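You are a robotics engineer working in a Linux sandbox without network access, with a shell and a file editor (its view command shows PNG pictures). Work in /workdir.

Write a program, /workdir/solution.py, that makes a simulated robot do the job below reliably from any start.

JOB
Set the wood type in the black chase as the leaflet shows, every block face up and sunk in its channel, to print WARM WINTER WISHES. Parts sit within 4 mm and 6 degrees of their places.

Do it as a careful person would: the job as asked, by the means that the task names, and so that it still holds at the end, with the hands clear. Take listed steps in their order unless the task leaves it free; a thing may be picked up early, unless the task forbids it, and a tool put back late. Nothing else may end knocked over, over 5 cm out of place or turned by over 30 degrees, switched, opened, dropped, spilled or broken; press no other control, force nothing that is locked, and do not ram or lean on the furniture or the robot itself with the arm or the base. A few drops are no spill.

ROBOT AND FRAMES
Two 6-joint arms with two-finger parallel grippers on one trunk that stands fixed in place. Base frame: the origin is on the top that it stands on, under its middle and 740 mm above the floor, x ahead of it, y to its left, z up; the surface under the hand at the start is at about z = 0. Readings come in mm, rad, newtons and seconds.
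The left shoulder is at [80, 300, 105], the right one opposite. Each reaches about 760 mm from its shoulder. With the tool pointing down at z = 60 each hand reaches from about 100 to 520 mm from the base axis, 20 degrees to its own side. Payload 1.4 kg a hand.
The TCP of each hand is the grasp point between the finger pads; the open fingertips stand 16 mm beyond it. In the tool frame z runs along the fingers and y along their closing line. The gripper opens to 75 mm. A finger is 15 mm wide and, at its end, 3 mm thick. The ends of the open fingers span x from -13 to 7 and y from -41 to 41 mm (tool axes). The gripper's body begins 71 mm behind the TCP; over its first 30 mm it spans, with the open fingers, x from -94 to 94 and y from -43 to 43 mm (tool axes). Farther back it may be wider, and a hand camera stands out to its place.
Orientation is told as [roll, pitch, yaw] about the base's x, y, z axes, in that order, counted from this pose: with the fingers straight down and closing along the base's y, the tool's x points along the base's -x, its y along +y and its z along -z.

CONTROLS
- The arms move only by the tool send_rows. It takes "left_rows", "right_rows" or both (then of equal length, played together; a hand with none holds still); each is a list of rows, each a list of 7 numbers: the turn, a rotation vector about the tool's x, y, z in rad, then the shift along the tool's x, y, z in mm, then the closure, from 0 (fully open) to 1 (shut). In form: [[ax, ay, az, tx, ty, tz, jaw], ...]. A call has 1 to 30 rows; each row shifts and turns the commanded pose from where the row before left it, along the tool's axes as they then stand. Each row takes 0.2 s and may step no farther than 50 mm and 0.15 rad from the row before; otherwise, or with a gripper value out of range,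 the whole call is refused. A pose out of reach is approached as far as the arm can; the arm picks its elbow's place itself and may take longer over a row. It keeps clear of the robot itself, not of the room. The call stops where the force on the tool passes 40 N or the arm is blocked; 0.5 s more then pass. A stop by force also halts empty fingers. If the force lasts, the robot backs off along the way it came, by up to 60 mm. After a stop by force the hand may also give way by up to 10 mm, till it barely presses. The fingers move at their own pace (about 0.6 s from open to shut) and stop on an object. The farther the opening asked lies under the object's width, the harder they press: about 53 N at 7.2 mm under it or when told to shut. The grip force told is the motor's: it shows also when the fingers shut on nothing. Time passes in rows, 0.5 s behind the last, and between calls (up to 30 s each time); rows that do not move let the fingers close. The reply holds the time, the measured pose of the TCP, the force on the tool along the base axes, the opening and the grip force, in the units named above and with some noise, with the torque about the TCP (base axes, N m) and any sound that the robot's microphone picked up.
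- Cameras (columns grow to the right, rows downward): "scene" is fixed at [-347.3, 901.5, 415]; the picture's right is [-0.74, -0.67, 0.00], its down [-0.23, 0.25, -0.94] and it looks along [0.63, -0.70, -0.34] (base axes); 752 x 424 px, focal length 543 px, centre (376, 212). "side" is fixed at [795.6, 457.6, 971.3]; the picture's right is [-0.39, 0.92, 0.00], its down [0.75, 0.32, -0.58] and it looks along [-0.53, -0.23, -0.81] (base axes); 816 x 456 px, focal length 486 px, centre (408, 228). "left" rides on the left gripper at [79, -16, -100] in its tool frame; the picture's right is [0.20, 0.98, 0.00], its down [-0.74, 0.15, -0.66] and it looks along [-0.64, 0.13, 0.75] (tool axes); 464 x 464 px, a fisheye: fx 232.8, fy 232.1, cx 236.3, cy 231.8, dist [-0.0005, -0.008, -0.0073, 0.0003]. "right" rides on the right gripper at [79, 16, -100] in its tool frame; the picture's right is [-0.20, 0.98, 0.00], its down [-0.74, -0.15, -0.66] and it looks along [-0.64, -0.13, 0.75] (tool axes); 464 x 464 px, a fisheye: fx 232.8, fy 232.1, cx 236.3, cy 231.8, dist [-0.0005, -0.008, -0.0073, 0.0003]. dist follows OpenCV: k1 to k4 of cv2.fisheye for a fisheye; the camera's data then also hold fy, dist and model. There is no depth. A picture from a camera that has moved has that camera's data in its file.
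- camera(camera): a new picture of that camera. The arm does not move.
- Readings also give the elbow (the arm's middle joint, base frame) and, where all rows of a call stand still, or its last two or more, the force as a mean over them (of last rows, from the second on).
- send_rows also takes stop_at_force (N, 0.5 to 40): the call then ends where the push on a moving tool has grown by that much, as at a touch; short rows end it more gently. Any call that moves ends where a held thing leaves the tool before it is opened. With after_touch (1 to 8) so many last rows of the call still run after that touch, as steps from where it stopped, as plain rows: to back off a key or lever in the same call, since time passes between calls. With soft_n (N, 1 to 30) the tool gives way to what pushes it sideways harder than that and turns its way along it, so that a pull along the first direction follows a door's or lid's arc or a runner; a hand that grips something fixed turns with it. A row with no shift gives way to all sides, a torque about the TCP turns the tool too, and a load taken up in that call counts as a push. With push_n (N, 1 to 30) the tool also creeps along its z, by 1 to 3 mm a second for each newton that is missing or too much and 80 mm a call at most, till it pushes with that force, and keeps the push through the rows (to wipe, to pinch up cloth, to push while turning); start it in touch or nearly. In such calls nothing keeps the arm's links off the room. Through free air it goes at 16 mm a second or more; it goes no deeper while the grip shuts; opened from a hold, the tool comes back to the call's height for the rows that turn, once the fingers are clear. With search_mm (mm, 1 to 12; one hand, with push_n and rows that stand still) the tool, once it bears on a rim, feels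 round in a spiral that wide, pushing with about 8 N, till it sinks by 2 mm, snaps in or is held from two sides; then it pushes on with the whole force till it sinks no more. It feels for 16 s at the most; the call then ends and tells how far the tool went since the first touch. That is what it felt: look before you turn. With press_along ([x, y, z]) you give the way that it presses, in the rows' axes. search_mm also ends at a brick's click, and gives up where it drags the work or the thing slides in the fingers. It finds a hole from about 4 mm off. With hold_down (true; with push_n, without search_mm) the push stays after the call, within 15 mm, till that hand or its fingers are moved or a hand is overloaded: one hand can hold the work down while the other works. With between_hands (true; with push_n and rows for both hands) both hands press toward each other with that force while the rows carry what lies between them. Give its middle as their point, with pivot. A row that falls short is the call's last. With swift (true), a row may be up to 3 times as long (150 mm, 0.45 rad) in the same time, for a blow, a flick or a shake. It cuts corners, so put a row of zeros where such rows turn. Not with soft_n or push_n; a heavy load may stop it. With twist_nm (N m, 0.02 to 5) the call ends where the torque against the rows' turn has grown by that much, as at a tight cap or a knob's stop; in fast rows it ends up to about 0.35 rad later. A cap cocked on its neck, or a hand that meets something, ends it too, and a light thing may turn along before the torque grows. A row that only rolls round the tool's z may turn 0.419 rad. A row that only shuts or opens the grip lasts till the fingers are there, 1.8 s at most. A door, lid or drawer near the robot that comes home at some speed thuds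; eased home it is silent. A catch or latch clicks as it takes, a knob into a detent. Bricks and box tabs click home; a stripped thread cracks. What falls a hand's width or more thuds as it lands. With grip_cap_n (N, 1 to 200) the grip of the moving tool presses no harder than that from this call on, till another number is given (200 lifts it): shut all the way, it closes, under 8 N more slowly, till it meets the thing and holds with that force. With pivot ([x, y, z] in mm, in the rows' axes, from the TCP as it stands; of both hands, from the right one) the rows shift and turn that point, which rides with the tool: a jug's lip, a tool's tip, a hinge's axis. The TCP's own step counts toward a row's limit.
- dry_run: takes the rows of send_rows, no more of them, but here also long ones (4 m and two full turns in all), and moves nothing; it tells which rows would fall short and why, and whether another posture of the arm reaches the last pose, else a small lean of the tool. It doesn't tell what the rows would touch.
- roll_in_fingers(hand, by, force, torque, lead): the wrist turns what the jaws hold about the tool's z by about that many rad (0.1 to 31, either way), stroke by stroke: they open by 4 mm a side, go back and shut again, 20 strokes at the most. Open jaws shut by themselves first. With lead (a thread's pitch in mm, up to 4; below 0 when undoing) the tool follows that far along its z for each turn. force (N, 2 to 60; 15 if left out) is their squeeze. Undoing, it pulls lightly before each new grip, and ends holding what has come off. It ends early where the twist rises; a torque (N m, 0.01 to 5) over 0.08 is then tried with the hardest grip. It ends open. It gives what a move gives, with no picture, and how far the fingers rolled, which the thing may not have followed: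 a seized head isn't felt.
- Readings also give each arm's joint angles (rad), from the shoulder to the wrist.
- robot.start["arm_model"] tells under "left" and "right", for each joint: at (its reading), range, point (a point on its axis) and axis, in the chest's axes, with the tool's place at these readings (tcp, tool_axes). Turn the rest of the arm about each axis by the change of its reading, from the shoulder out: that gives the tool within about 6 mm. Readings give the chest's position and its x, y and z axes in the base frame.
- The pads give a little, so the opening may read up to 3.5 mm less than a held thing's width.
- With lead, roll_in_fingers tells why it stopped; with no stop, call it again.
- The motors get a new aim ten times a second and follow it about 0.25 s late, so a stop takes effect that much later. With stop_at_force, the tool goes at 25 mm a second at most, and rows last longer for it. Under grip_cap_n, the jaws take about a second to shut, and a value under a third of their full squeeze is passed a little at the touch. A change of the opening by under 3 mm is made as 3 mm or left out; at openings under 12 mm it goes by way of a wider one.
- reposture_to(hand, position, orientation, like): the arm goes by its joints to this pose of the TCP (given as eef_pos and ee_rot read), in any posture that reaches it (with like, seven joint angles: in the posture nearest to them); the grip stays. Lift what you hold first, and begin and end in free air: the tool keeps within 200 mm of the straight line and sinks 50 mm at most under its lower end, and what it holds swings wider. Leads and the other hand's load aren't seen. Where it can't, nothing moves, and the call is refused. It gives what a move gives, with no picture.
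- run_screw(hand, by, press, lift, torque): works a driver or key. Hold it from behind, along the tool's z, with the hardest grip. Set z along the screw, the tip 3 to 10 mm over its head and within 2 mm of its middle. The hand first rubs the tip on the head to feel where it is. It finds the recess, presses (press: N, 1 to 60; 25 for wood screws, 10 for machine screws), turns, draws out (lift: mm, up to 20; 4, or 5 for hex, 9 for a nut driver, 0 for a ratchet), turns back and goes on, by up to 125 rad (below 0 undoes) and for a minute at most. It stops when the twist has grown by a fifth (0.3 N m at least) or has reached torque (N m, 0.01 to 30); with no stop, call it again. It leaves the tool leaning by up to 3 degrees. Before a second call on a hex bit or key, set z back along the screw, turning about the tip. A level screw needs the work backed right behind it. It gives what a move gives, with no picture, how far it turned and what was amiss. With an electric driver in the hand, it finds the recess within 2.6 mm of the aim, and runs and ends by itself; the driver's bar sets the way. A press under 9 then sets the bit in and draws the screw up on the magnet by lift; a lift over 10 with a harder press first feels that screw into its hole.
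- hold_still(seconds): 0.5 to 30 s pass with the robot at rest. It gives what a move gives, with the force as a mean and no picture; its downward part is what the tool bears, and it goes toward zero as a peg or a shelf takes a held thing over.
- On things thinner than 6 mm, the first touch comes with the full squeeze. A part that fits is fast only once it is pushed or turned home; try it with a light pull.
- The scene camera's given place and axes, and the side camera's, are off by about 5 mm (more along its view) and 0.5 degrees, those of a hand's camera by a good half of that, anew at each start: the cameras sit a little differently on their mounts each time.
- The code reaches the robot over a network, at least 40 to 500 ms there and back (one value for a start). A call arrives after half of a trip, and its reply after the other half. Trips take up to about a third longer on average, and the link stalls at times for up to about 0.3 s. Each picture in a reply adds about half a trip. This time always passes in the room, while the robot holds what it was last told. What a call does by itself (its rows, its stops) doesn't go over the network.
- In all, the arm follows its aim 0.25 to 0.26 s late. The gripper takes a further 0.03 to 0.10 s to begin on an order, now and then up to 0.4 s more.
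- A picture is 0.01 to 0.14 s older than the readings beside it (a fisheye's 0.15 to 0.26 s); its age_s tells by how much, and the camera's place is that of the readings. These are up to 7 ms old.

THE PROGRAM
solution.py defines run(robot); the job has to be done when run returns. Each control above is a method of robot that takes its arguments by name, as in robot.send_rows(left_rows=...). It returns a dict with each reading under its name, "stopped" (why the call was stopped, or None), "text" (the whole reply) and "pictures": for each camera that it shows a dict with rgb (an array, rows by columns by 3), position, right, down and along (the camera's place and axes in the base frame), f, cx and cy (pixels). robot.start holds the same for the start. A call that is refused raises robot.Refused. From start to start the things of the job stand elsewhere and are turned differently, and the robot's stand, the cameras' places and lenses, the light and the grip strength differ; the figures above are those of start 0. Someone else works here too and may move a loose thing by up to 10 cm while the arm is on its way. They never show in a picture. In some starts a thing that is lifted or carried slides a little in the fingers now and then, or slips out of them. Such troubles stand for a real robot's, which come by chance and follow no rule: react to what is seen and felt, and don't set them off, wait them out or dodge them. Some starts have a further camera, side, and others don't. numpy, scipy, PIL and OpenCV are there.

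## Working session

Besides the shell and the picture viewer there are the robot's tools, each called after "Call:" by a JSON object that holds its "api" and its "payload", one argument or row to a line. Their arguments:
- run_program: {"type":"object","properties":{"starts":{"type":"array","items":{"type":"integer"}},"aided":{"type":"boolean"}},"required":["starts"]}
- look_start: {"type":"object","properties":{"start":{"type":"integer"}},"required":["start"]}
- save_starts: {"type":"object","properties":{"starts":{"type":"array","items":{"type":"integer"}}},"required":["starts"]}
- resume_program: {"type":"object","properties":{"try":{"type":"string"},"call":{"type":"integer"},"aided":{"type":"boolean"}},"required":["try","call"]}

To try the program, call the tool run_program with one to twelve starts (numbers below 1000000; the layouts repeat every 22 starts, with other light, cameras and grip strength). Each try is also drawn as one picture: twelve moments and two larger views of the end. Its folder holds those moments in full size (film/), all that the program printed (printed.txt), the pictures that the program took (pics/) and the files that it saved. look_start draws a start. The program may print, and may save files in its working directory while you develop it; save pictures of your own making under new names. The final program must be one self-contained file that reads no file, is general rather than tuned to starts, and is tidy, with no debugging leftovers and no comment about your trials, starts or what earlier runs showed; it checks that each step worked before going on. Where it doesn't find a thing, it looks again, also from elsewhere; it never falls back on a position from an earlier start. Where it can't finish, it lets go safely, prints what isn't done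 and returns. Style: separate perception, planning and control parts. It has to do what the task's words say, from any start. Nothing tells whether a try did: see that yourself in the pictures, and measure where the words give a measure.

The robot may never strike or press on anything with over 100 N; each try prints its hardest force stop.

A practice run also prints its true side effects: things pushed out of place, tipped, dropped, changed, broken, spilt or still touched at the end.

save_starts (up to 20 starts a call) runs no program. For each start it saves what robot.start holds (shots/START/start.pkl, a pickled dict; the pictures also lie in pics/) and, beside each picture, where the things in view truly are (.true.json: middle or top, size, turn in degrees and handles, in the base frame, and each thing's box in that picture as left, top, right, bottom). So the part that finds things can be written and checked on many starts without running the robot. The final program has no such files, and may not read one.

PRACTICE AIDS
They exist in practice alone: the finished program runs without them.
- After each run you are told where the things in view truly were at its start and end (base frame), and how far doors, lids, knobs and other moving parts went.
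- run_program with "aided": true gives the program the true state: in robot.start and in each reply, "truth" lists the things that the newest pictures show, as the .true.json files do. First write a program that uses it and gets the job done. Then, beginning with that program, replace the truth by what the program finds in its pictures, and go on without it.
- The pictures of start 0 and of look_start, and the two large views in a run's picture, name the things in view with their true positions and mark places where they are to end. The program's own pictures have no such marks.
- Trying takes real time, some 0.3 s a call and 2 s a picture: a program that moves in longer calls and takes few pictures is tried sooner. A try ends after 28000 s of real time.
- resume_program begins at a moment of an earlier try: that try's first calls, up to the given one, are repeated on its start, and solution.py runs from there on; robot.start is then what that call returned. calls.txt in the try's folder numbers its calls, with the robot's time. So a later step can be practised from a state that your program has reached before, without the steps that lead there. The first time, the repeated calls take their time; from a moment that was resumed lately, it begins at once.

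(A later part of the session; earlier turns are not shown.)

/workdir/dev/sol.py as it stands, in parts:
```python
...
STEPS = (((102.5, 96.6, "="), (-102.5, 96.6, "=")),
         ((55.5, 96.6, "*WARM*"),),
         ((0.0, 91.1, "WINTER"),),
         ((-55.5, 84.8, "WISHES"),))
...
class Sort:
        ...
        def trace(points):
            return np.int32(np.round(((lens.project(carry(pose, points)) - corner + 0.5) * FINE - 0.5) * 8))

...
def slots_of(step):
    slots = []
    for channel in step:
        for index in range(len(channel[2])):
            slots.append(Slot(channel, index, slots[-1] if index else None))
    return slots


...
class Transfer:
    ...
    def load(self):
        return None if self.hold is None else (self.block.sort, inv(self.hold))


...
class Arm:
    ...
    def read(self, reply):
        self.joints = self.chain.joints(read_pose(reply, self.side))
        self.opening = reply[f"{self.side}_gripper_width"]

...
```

```bash
cd /workdir/dev; cat ../src/d_fit.py | sed -n 1,217p
```

```text
# ======================================================================================
# Perception
# ======================================================================================

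class Lens:
    """The fisheye of a hand camera."""

    def __init__(self, picture):
        self.focal = np.array([picture["f"], picture["fy"]])
        self.centre = np.array([picture["cx"], picture["cy"]])
        self.distortion = np.r_[np.asarray(picture["dist"])[::-1], 1.0]
        self.size = np.array(picture["rgb"].shape[1::-1])
        offsets = (np.stack(np.meshgrid(*map(np.arange, self.size)), -1) - self.centre) / self.focal
        angle = radius = norm(offsets, axis=-1, keepdims=True) + 1e-9
        for _ in range(5):
            angle = radius / np.polyval(self.distortion, angle ** 2)
        self.rays = np.concatenate([offsets * np.sin(angle) / radius, np.cos(angle)], -1)

    def project(self, points):
        radius = np.hypot(points[..., :1], points[..., 1:2]) + 1e-9
        angle = np.minimum(np.arctan2(radius, points[..., 2:]), 1.6)
        return points[..., :2] * (angle * np.polyval(self.distortion, angle ** 2) / radius) * self.focal + self.centre


@dataclass(eq=False)
class View:
    """A picture of a hand camera."""
    side: str
    lens: Lens
    image: np.ndarray
    clear: np.ndarray  # 1 where the picture shows the room, 0 where it shows the hand
    joints: np.ndarray  # as read
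    pose: np.ndarray  # of the camera, as well as it is known

    def pixels(self, points):
        return self.lens.project((points - self.pose[:3, 3]) @ self.pose[:3, :3])

    def shows(self, points):
        return sample(self.clear, self.pixels(points)) > 0.99


def sample(image, pixels, interpolation=cv2.INTER_LINEAR):
    """The image's values at these pixels; 0 outside it."""
    flat = np.float32(pixels).reshape(-1, 2)
    padded = np.pad(flat, ((0, 256 - len(flat) % 256), (0, 0))).reshape(-1, 256, 2)
    values = cv2.remap(image, padded, None, interpolation).reshape((-1,) + image.shape[2:])
    return values[:len(flat)].reshape(pixels.shape[:-1] + image.shape[2:])


def blur(image, sigma):
    return cv2.GaussianBlur(image, (0, 0), sigma) if sigma else image


# ---- Blocks: draw the block as the camera would see it, compare, and adjust its pose ----

BACKDROP, END, FLANK, UNDERSIDE, SHOULDER, WALL, FACE = range(7)
FINE = 4  # drawing is done this much finer than the picture
SOFTNESS = 0.7  # of the pictures, in pixels
SHADOW_WIDTH = {True: 10.0, False: 4.0}  # of the soft edges of shadows in mm, on the table and under the hand
CAREFUL = (2.5, 2.5, 1.5, 1.5, 1.5, 0.7, 0.7, 0.7, 0, 0, 0)  # added blur, round by round


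class Sort:
    """One kind of block. Its frame: origin in the middle, x along the line, y to the letter's head, z face up."""

    def __init__(self, name):
        self.name = name
        self.width, ink, outlines = TYPE_CASE[name]
        self.is_border = name == "="
        self.depth = BORDER_DEPTH if self.is_border else LINE_DEPTH
        self.half = np.array([self.width, self.depth, TYPE_HEIGHT]) / 2
        self.outlines = [np.reshape(outline, (-1, 2)) for outline in outlines]
        self.glyph = [spaced(np.insert(outline, 2, self.half[Z], 1), 9, closed=True) for outline in self.outlines]
        foot = self.half * [(1, 1, -1), (-1, 1, -1), (-1, -1, -1), (1, -1, -1)]
        top = foot + (0, 0, TYPE_HEIGHT - RELIEF)
        self.corners = np.vstack([foot, foot * (1, 1, -1)])
        faces = [(UNDERSIDE, (0, 0, -1), foot), (SHOULDER, (0, 0, 1), top)]
        for i, normal in enumerate([(0, 1, 0), (-1, 0, 0), (0, -1, 0), (1, 0, 0)]):
            faces.append((END if i % 2 else FLANK, normal, [top[i], top[i - 3], foot[i - 3], foot[i]]))
        self.faces = [(part, np.array(normal), spaced(corners, 9, closed=True)) for part, normal, corners in faces]
        self.colours = np.array([TABLE_GREY, SHADED_WOOD, SHADED_WOOD, PALE_WOOD, PALE_WOOD, SHADED_WOOD, ink])
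        self.ink = cv2.fillPoly(np.zeros(np.int32(self.half[1::-1] * 2 * FINE), np.float32),
                                [np.int32((outline + self.half[:2]) * FINE) for outline in self.outlines], 1)
        self.edges = np.vstack([spaced(loop, 12, closed=True) for loop in (self.corners[:4], self.corners[4:])])
        self.skin, self.skin_normals, self.skin_shares = box_skin(self.half - (0, 0, 0.5))

    def inked(self, points):
        return sample(self.ink, (points + self.half)[:, :2] * FINE) > 0.5

    def draw(self, lens, pose, corner, size):
        """How much of each pixel of a window each part of the block covers; the pose is in the camera's frame."""
        def trace(points):
            return np.int32(np.round(((lens.project(carry(pose, points)) - corner + 0.5) * FINE - 0.5) * 8))

        eye = inv(pose)[:3, 3]
        parts = np.zeros(size[::-1] * FINE, np.uint8)
        for part, normal, outline in self.faces:
            if normal @ (eye - outline[0]) > 0:
                cv2.fillPoly(parts, [trace(outline)], part, shift=3)
        if eye[Z] > self.half[Z]:
            ends = [(trace(outline - (0, 0, RELIEF)), trace(outline)) for outline in self.glyph]
            for level in (0, 0.25, 0.5, 0.75, 1):
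                layer = [np.int32(low + (high - low) * level) for low, high in ends]
                cv2.fillPoly(parts, layer, FACE if level == 1 else WALL, shift=3)
        cover = [cv2.resize(cv2.compare(parts, part, cv2.CMP_EQ), tuple(size), interpolation=cv2.INTER_AREA)
                 for part in range(len(self.colours))]
        return np.dstack(cover) / np.float32(255)


SORTS = {name: Sort(name) for name in TYPE_CASE}


@dataclass
class Sighting:
    """A thing's pose in the frame of a camera."""
    view: View
    relative: np.ndarray
    covariance: np.ndarray  # of a step in the thing's frame
    misfit: float
    sort: Sort = None
    share: float = 1.0  # how much of the thing the picture shows

    @property
    def pose(self):
        return self.view.pose @ self.relative


def compare_block(view, sort, relative, softening, on_table):
    """The block as drawn, in the colours and shade that fit best, and its difference from the picture.

    Off the table only its top is drawn, among whatever colours the picture shows round that.
    """
    outline = view.lens.project(carry(relative, np.vstack([face[2] for face in sort.faces])))
    margin = 4 + 2 * softening if on_table else 7 + 3 * softening
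    corner = np.clip(outline.min(0) - margin, 0, view.lens.size).astype(int)
    size = np.clip(outline.max(0) + margin + 1, 0, view.lens.size).astype(int) - corner
    if size.min() < 8:
        return None
    window = np.s_[corner[1]:corner[1] + size[1], corner[0]:corner[0] + size[0]]
    cover = blur(sort.draw(view.lens, relative, corner, size), np.hypot(SOFTNESS, softening))
    image, clear = blur(view.image[window], softening), blur(view.clear[window], softening) > 0.9
    wanted, ground = cover[..., BACKDROP] < 0.98, 0
    if not on_table:
        around = cover[..., :SHOULDER].sum(-1, keepdims=True)
        outside = np.float32(around > 0.97) * clear[..., None]
        near = blur(outside, 1 + softening)
        ground = around * blur(image * outside, 1 + softening) / (near[..., None] + 1e-6)
        wanted, clear = around[..., 0] < 0.9, clear & ((around[..., 0] < 0.03) | (near > 0.005))
        cover[..., :SHOULDER] = 0
    used, image = wanted & clear, image - ground
    if used.sum() < 60:
        return None
    weight, shade = np.float32(used), np.ones(used.shape + (1,), np.float32)
    reach = max(SHADOW_WIDTH[on_table] * view.lens.focal[0] / norm(relative[:3, 3]), 4 * softening)
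    for _ in range(2):
        basis = (cover * shade)[used]
        weighted = basis.T * weight[used]
        colours = np.linalg.solve(weighted @ basis + 2 * np.eye(len(sort.colours)),
                                  weighted @ image[used] + 2 * sort.colours)
        flat = cover @ np.float32(colours)
        shade = ((blur(weight * (flat * image).sum(-1), reach) + 1e-3)
                 / (blur(weight * (flat * flat).sum(-1), reach) + 1e-3))[..., None]
        contrast = norm(colours[SHOULDER]) * 0.7
        difference = (flat * shade - image) / contrast
        weight = np.float32(used / (1 + (difference ** 2).sum(-1) / 0.15 ** 2))
    oddness = norm(chroma(colours) - chroma(sort.colours), axis=1)[[SHOULDER, FACE]].max()
    dullness = max(0.0, 0.7 * ink_contrast(sort.colours) - ink_contrast(colours))
    misfit = np.sqrt((difference[used] ** 2).sum(-1).mean()) + dullness + max(0.0, oddness - 0.12)
    misfit += 0 if sort.is_border else 0.1 * greenness(colours[FACE])
    drawn = (flat * shade + ground) / contrast
    return drawn, difference, weight, view.lens.rays[window], misfit, used.sum() / wanted.sum()


def ink_contrast(colours):
    return norm(colours[SHOULDER] - colours[FACE]) / norm(colours[SHOULDER])


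def chroma(colours):
    return colours / np.maximum(colours.sum(-1, keepdims=True), 1e-3)


def greenness(colours):
    """1 for the diamonds' green, 0 for wood, ink and table."""
    return np.clip((chroma(colours) @ (-1, 1, 0) - 0.04) / 0.05, 0, 1)


def fit_block(view, sort, guess, leeway, on_table=True, rounds=CAREFUL):
    """Sighting of a block near a guessed pose, from which it may differ by the leeway (a step in its own frame)."""
    start = relative = inv(view.pose) @ guess
    prior = np.diag(1 / np.square(leeway))
    for softening in rounds:
        compared = compare_block(view, sort, relative, softening, on_table)
        if compared is None:
            return None
        drawn, difference, weight, rays, misfit, share = compared
        used = weight > 0
        eye, rays = inv(relative)[:3, 3], rays[used] @ relative[:3, :3]
        high = sort.half - (0, 0, RELIEF / 2)
        points = np.clip(eye + rays * box_crossing(eye, rays, -sort.half, high)[0][:, None], -sort.half, high)
        flow = pixel_flow(view.lens, relative, points)
        down, right = (slope[used][..., None] for slope in np.gradient(drawn, axis=(0, 1)))
        jacobian = -(right * flow[:, None, 0] + down * flow[:, None, 1]).reshape(-1, 6)
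        weighted = jacobian.T * np.repeat(weight[used], 3) / 0.15 ** 2 / (3 + 8 * softening ** 2)
        information = weighted @ jacobian
        pull = weighted @ difference[used].ravel() + prior @ to_step(inv(start) @ relative)
        relative = relative @ to_pose(-np.linalg.solve(information + prior, pull))
    return Sighting(view, relative, inv(information + prior / 100), misfit, sort, share)


def pixel_flow(lens, relative, points):
    """How the pixels of a thing's points move with a step of the thing: an array of points x 2 x 6."""
    seen = carry(relative, points)
    pixels = lens.project(seen)
    flow = np.stack([(lens.project(seen + 0.01 * axis) - pixels) / 0.01 for axis in relative[:3, :3].T], -1)
    return np.concatenate([flow, np.cross(points[:, None], flow)], -1)
```

View /workdir/view/a.png

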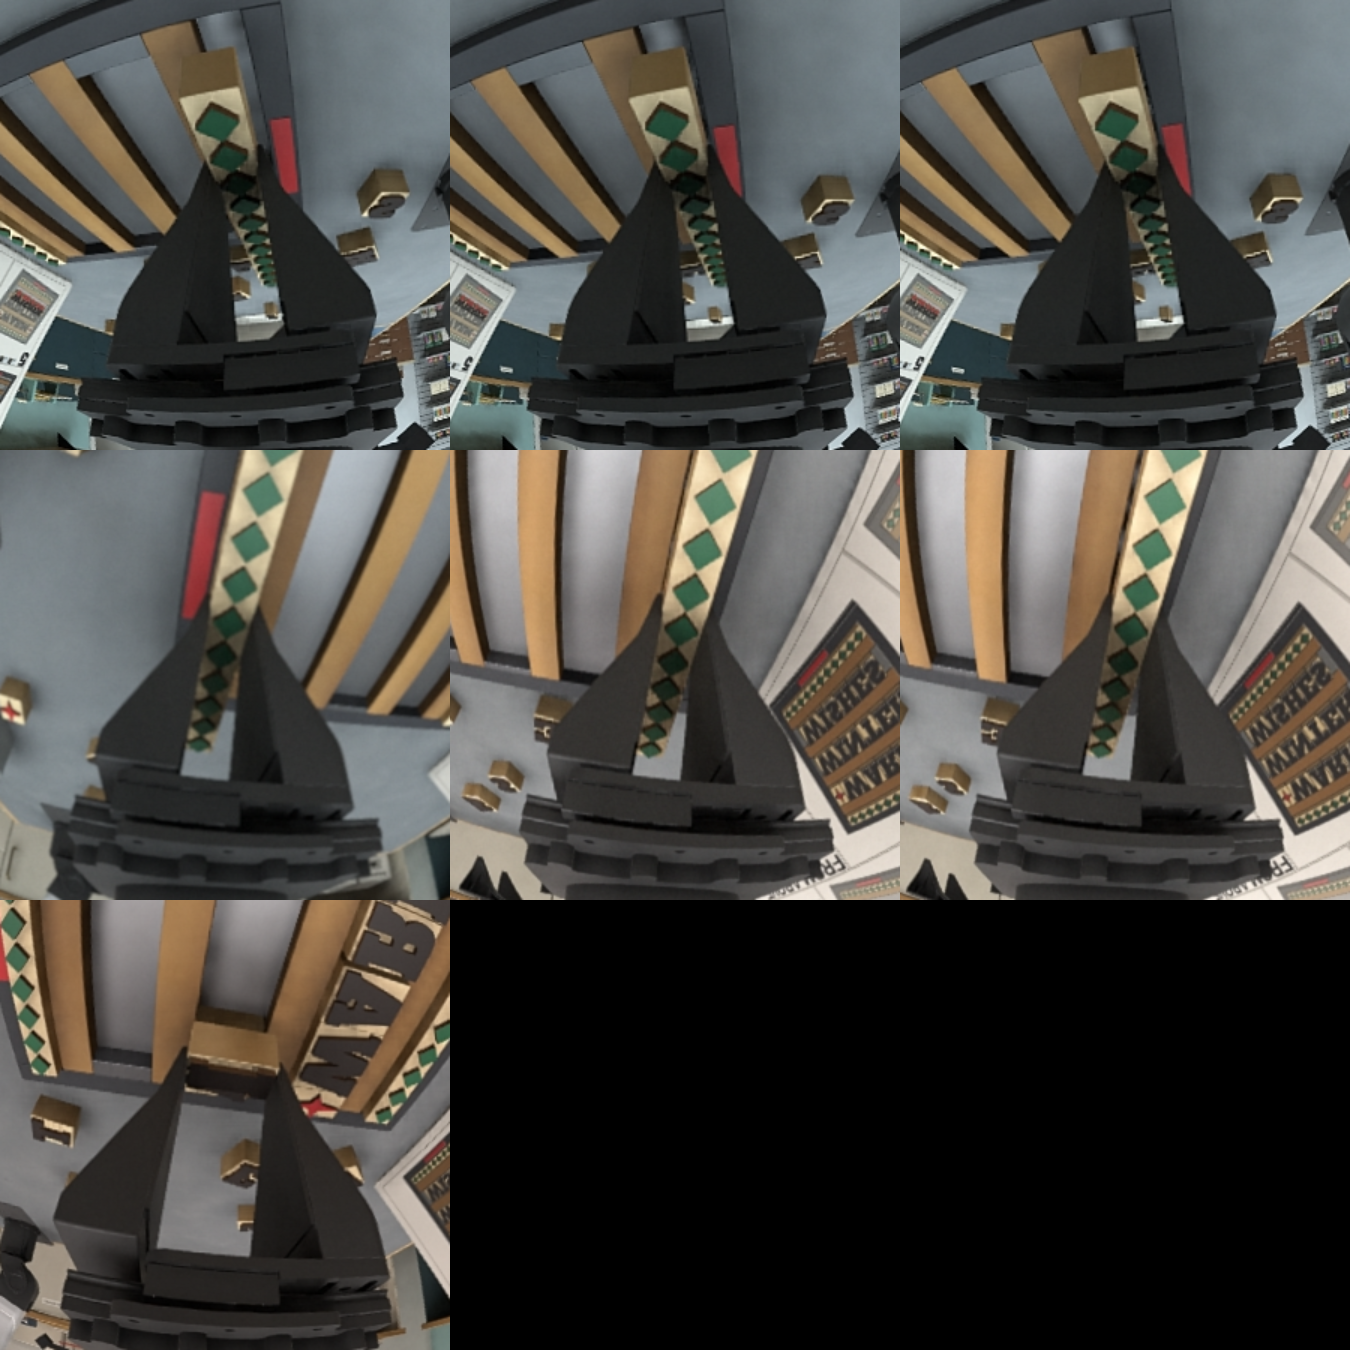

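```bash
cd /workdir/dev; grep -n "def sight_block" -B3 -A62 ../src/g_search.py; cat > a6.py <<'EOF'
import re,glob,pickle,numpy as np
from collections import Counter
n=0; C=Counter()
for d in sorted(glob.glob('/workdir/runs/01[78]*')+glob.glob('/workdir/runs/02[3-9]*')+glob.glob('/workdir/runs/03*')):
    try: L=open(d+'/log.txt').read().split('\n'); D=pickle.load(open(d+'/trace.pkl','rb'))
    except Exception: continue
    T={e[1]:e[6] for e in D if e[0]=='view'}
    for i,l in enumerate(L):
        m=re.match(r' *(\d+) +\S+ +held (\S) (\w+) \((.*?)\) nominal \((.*?)\)',l)
        if not m: continue
        n+=1; c=int(m[1]); v=np.array(m[4].replace('|','').split(),float); C[m[2]]+=1
        s=[x for x in L[max(0,i-8):i] if x.split()[:1]==[m[1]] and 'sight' in x]
        tr=[t for t in (T.get(c) or []) if 'block' in t['name'] and t['centre'][2]>35]
        if m[3]=='False' or 'None' in s[0] or np.abs(v/(3,2,3,3,5,3)).max()>1:
            print(d[-11:],c,m[2],m[3],m[4],[re.findall(r'float\d*\((.*?)\)|None',x)[0] for x in s],[(t['tilt'],t['foot_top_z']) for t in tr])
print(n,C)
EOF
python3 a6.py
```

```text
228-    return None if supplanted else found, bool(supplanted)
229-
230-
231:def sight_block(view, sort, guess, on_table=True, leeway=LYING):
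232-    """Sighting of a block of this sort near a guessed pose, the right way up if that is a close call, or None."""
233-    found = fit_block(view, sort, guess, leeway, on_table)
234-    if found and sort.is_border:
235-        found = fit_block(view, sort, count_diamonds(view, found.pose)[0], leeway, on_table, (0.7, 0, 0))
236-    if found and on_table and sort.name in NEARLY_EITHER_WAY_UP:
237-        other = fit_block(view, sort, found.pose @ turn(Z, np.pi), leeway, on_table, (0.7, 0, 0))
238-        found = other if other and other.misfit < 0.97 * found.misfit else found
239-    return found if found and found.misfit < (POOR_FIT if on_table else SHADED_FIT) and found.share > 0.3 else None
240-
241-
242-def sight_loosely(view, sort, guess, leeway, slips):
243-    """Sighting of a block off the table, or None.
244-
245-    It is taken to lean as guessed, unless another lean, or a slip by one of these steps, fits clearly better.
246-    """
247-    steady = sight_block(view, sort, guess, False, np.multiply(leeway, (1, 1, 1, 0.04, 0.04, 1)))
248-    poses = [guess]
249-    if steady is None or steady.misfit > GOOD_FIT:
250-        trials = [fit_block(view, sort, guess @ to_pose(np.array(slip, float)), leeway, False, CAREFUL[:6]) for slip in slips]
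251-        poses += [trial.pose for trial in sorted(filter(None, trials), key=lambda trial: trial.misfit)[:2]]
252-    found = [steady] + [sight_block(view, sort, pose, False, leeway) for pose in poses]
253-    return min(filter(None, found), key=lambda trial: trial.misfit * (0.85 if trial is steady else 1), default=None)
254-
255-
256-def halfway_in_depth(sighting, expected):
257-    """A sighted pose, moved a little toward the expected one along the line of sight, which a picture tells least well."""
258-    ray = (sighting.pose - sighting.view.pose)[:3, 3] / norm(sighting.relative[:3, 3])
259-    return shift(*ray * np.clip((expected - sighting.pose)[:3, 3] @ ray / 2, -2, 2)) @ sighting.pose
017_start24 422 E True 4.5 -0.7 6.2 | -1.2 -4.6 0.7 ['0.244', '0.213', '0.215', '0.2'] []
017_start24 633 H True 0.1 -2.1 2.8 | 1.8 -0.0 -0.1 ['0.203', '0.183', '0.186', '0.184'] []
017_start27 338 W True -1.5 0.4 -3.3 | -0.0 0.2 0.2 ['0.124', '0.122'] [(1, [37.0, 61.0])]
017_start27 491 W True -0.5 -0.5 -1.8 | -4.3 0.1 0.3 ['0.16', '0.118', '0.133', '0.124'] [(7, [34.0, 62.0])]
017_start31 571 I True -4.3 -0.3 0.5 | 0.0 -0.3 0.4 ['0.204', '0.243', '0.204', ''] [(0, [41.0, 64.0])]
017_start31 642 H True 0.6 -1.2 -1.1 | -23.4 0.2 -0.8 ['', '', '0.101', '0.196'] []
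017_start33 479 T True 0.8 3.4 5.5 | -0.8 -0.0 0.0 ['0.208', '0.205', '0.204', '0.204'] [(1, [39.0, 63.0])]
017_start33 594 R True -0.9 -1.5 4.2 | 0.2 -0.0 0.4 ['0.135', '0.132'] [(5, [39.0, 65.0])]
017_start33 688 I True -0.8 -0.2 6.0 | 0.2 0.0 -0.3 ['0.125', '0.118'] [(0, [41.0, 64.0])]
017_start37 419 W True -0.5 -7.1 -0.7 | -0.7 0.7 0.5 ['0.236', '0.207', '0.105', '0.105'] [(0, [37.0, 60.0])]
017_start37 457 I True -0.3 0.4 1.9 | 5.2 -0.5 -0.7 ['0.186', '0.156', '0.158', '0.157'] [(1, [43.0, 67.0])]
017_start40 650 I True 0.1 -1.4 5.0 | 0.3 0.0 -1.0 ['0.136', '0.126'] [(1, [43.0, 67.0])]
017_start40 690 S True 3.9 -0.5 3.7 | 0.0 0.9 0.8 ['0.171', '0.165', '0.171', '0.177'] []
017_start40 775 E True 4.6 -0.8 1.2 | 0.0 0.1 -0.4 ['0.103', '0.103'] [(2, [43.0, 67.0])]
018_start49 127 = True 1.3 -0.3 3.1 | 0.1 0.3 -0.5 ['0.107', '0.101'] [(1, [40.0, 64.0])]
025_start29 707 H True 1.3 0.4 1.1 | -0.3 5.7 0.2 ['0.173', '0.178', '0.128', '0.172'] []
025_start36 427 I True -1.6 -0.1 -10.1 | 0.8 31.9 0.5 ['', '', '0.174', '0.276'] [(0, [39.0, 63.0])]
025_start36 621 R True -0.6 -3.7 -3.0 | 0.1 -0.0 0.6 ['0.165', '0.156', '0.164', '0.16'] [(8, [32.0, 60.0])]
025_start36 714 I True -0.6 3.2 2.0 | -0.3 -0.0 0.1 ['0.202', '0.198', '0.197', '0.196'] [(1, [41.0, 65.0])]
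025_start44 359 M True 0.9 7.1 -1.7 | -4.7 -0.2 -0.9 ['', '', '0.097', '0.097'] [(2, [40.0, 65.0])]
025_start44 864 S True -4.6 0.2 0.4 | 0.0 -0.1 -0.8 ['0.106', '0.137'] []
025_start45 310 * True 2.0 0.8 -0.7 | 0.5 5.9 0.8 ['0.186', '0.186', '0.146', '0.136'] [(1, [41.0, 65.0])]
025_start46 421 N True 0.0 0.7 -3.4 | -0.0 0.1 0.5 ['0.14', '0.143'] [(1, [37.0, 60.0])]
025_start50 766 S True 1.0 -7.7 4.2 | 0.3 -0.0 0.9 ['0.221', '0.239', '0.211', '0.196'] []
025_start52 78 = True -0.1 0.3 1.6 | 4.0 -0.1 0.1 ['0.164', '0.13', '0.13', '0.13'] [(1, [38.0, 61.0])]
025_start52 255 M True 0.3 -1.1 2.4 | 1.3 0.2 0.7 ['', '0.261', '0.218', '0.214'] [(1, [41.0, 65.0])]
025_start52 591 W True -0.7 3.7 -1.4 | 0.7 -0.0 0.4 ['0.225', '0.22', '0.201', '0.201'] [(0, [37.0, 60.0])]
025_start62 566 W True 0.1 0.3 -0.4 | -0.3 -1.7 1.9 ['', '', '0.267', '0.277'] [(1, [39.0, 63.0])]
025_start62 709 E True 1.1 -0.8 -3.6 | 3.7 1.6 3.3 ['0.199', '0.193', '0.166', '0.161'] [(13, [32.0, 63.0])]
531 Counter({'W': 94, '=': 68, '*': 56, 'E': 54, 'S': 52, 'I': 47, 'R': 46, 'A': 25, 'T': 24, 'N': 22, 'H': 22, 'M': 21})
```

```bash
cd /workdir/dev; grep -n "GOOD_FIT\b.*=\|SHADED_FIT.*=" ../src/*.py | head -3; python3 - <<'EOF'
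from sol import *
for st in STEPS:
    for s in slots_of(st): print(s.name, round(s.packed,1), round(s.spread,1), round(s.slack,1), end=' | ')
    print()
EOF
ls /workdir/runs/025_start45/ /workdir/runs/025_start45/film | head -40; ls /workdir/shots/0 /workdir/shots/0/pics; python3 -c "
import json; t=json.load(open('/workdir/shots/0/pics/000_side.true.json')); print(type(t)); print([x['name'] for x in (t if isinstance(t,list) else t['things'])])"
```

```text
../src/g_search.py:195:FINE_FIT, GOOD_FIT, POOR_FIT, SHADED_FIT = 0.1, 0.15, 0.22, 0.28
far border -1.6 0.0 3.2 | near border -1.6 0.0 3.2 | 
* of *WARM* -85.6 -84.9 5.2 | W of *WARM* -52.6 -51.1 5.2 | A of *WARM* -15.6 -13.4 5.2 | R of *WARM* 13.9 16.9 5.2 | M of *WARM* 48.9 52.6 5.2 | * of *WARM* 80.4 84.9 5.2 | 
W of WINTER -69.1 -68.5 4.2 | I of WINTER -39.1 -37.9 4.2 | N of WINTER -14.1 -12.3 4.2 | T of WINTER 17.4 19.8 4.2 | E of WINTER 44.9 47.9 4.2 | R of WINTER 72.4 76.0 4.2 | 
W of WISHES -62.8 -62.4 2.6 | I of WISHES -32.8 -32.1 2.6 | S of WISHES -12.3 -11.2 2.6 | H of WISHES 15.7 17.2 2.6 | E of WISHES 44.2 46.1 2.6 | S of WISHES 69.7 71.9 2.6 | 
/workdir/runs/025_start45/:
calls.txt
film
film.png
log.txt
pics
printed.txt
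solution.py
trace.pkl

/workdir/runs/025_start45/film:
00_0s.png
01_35s.png
02_78s.png
03_121s.png
04_176s.png
05_247s.png
06_345s.png
07_479s.png
08_658s.png
09_770s.png
10_899s.png
11_1049s.png
/workdir/shots/0:
pics
start.pkl

/workdir/shots/0/pics:
000_left.json
000_left.png
000_left.true.json
000_right.json
000_right.png
000_right.true.json
000_scene.json
000_scene.png
000_scene.true.json
000_side.json
000_side.png
000_side.true.json
<class 'dict'>
['diamond border block', 'diamond border block', 'star block', 'letter w block', 'letter a block', 'letter r block', 'letter m block', 'star block', 'letter w block', 'letter i block', 'letter n block', 'letter t block', 'letter e block', 'letter r block', 'letter w block', 'letter i block']
```

```bash
cd /workdir; wc -l src/*.py; grep -n "def lowest\|def raised\|lowest(\|raised(" src/*.py; cat dev/ed.py; cat dev/build.py
```

```text
    19 src/a_head.py
    23 src/b_facts.py
    36 src/b_glyphs.py
    33 src/b_glyphs_tail.py
   147 src/c_geometry.py
   217 src/d_fit.py
   114 src/e_edges.py
   109 src/f_calib.py
   259 src/g_search.py
   150 src/g_stray.py
   271 src/h_bench.py
   445 src/i_plan.py
   191 src/j_control.py
   514 src/k_job.py
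  2528 total
src/i_plan.py:161:def lowest(tools, load=None):
src/i_plan.py:169:def raised(tools, load=None, height=CARRY_HEIGHT):
src/i_plan.py:170:    return shift(z=np.maximum(height - lowest(tools, load), 0)) @ tools
src/i_plan.py:230:        path = model.joints(raised(tools, load, min(1.5 * CARRY_HEIGHT, *lowest(tools[[0, -1]], load))))
src/k_job.py:264:                arm.glide(raised(arm.tool, load, CARRY_HEIGHT * (1 if load else 2)), touches=True)
src/k_job.py:291:        arm.glide(shift(z=max(under, default=0) - lowest(arm.tool, transfer.load)) @ arm.tool, touches=True)
src/k_job.py:296:        if not self.go_to(arm, arm.model.joints(raised(tool, load), nearest=True), load):
src/k_job.py:304:        camera = raised(expected @ grip.approach) @ model.mount
src/k_job.py:339:        if norm(miss[:2]) > 4 or miss[Z] > np.clip(top - lowest(tool) - 6.5, 2, 6):
src/k_job.py:348:        arm.glide(raised(arm.tool, transfer.load), rest=0)
src/k_job.py:394:        arm.move([*drawn_back, blend(drawn_back[-1], raised(drawn_back[-1]), 0.6), raised(drawn_back[-1])], rest=0, touches=True)
src/k_job.py:416:                raised(np.array([chase @ entry_pose(slot, turned, wall, *move) @ transfer.hold for move in moves]),
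src/k_job.py:423:                depth = chase[2, 3] - lowest(enter[-1], transfer.load)
src/k_job.py:430:            arm.glide(raised(arm.tool, transfer.load), touches=True)
def sub(path,a,b):
    path=path if path.startswith('/') else '/workdir/src/'+path
    s=open(path).read(); assert s.count(a)==1,(path,s.count(a),a); open(path,'w').write(s.replace(a,b))
def between(path,a,b,new):
    path='/workdir/src/'+path
    s=open(path).read(); i=s.index(a); j=s.index(b,i) if b else len(s); open(path,'w').write(s[:i]+new+s[j:])
import glob,sys
txt=''.join(open(f).read() for f in sorted(glob.glob('/workdir/src/*.py')))
open('/workdir/dev/sol.py','w').write(txt)
if 'trace' in sys.argv: open('/workdir/solution.py','w').write(txt+open('/workdir/dev/trace.py').read()+''.join(open(a).read() for a in sys.argv[2:]))
if 'final' in sys.argv: open('/workdir/solution.py','w').write(txt)
```

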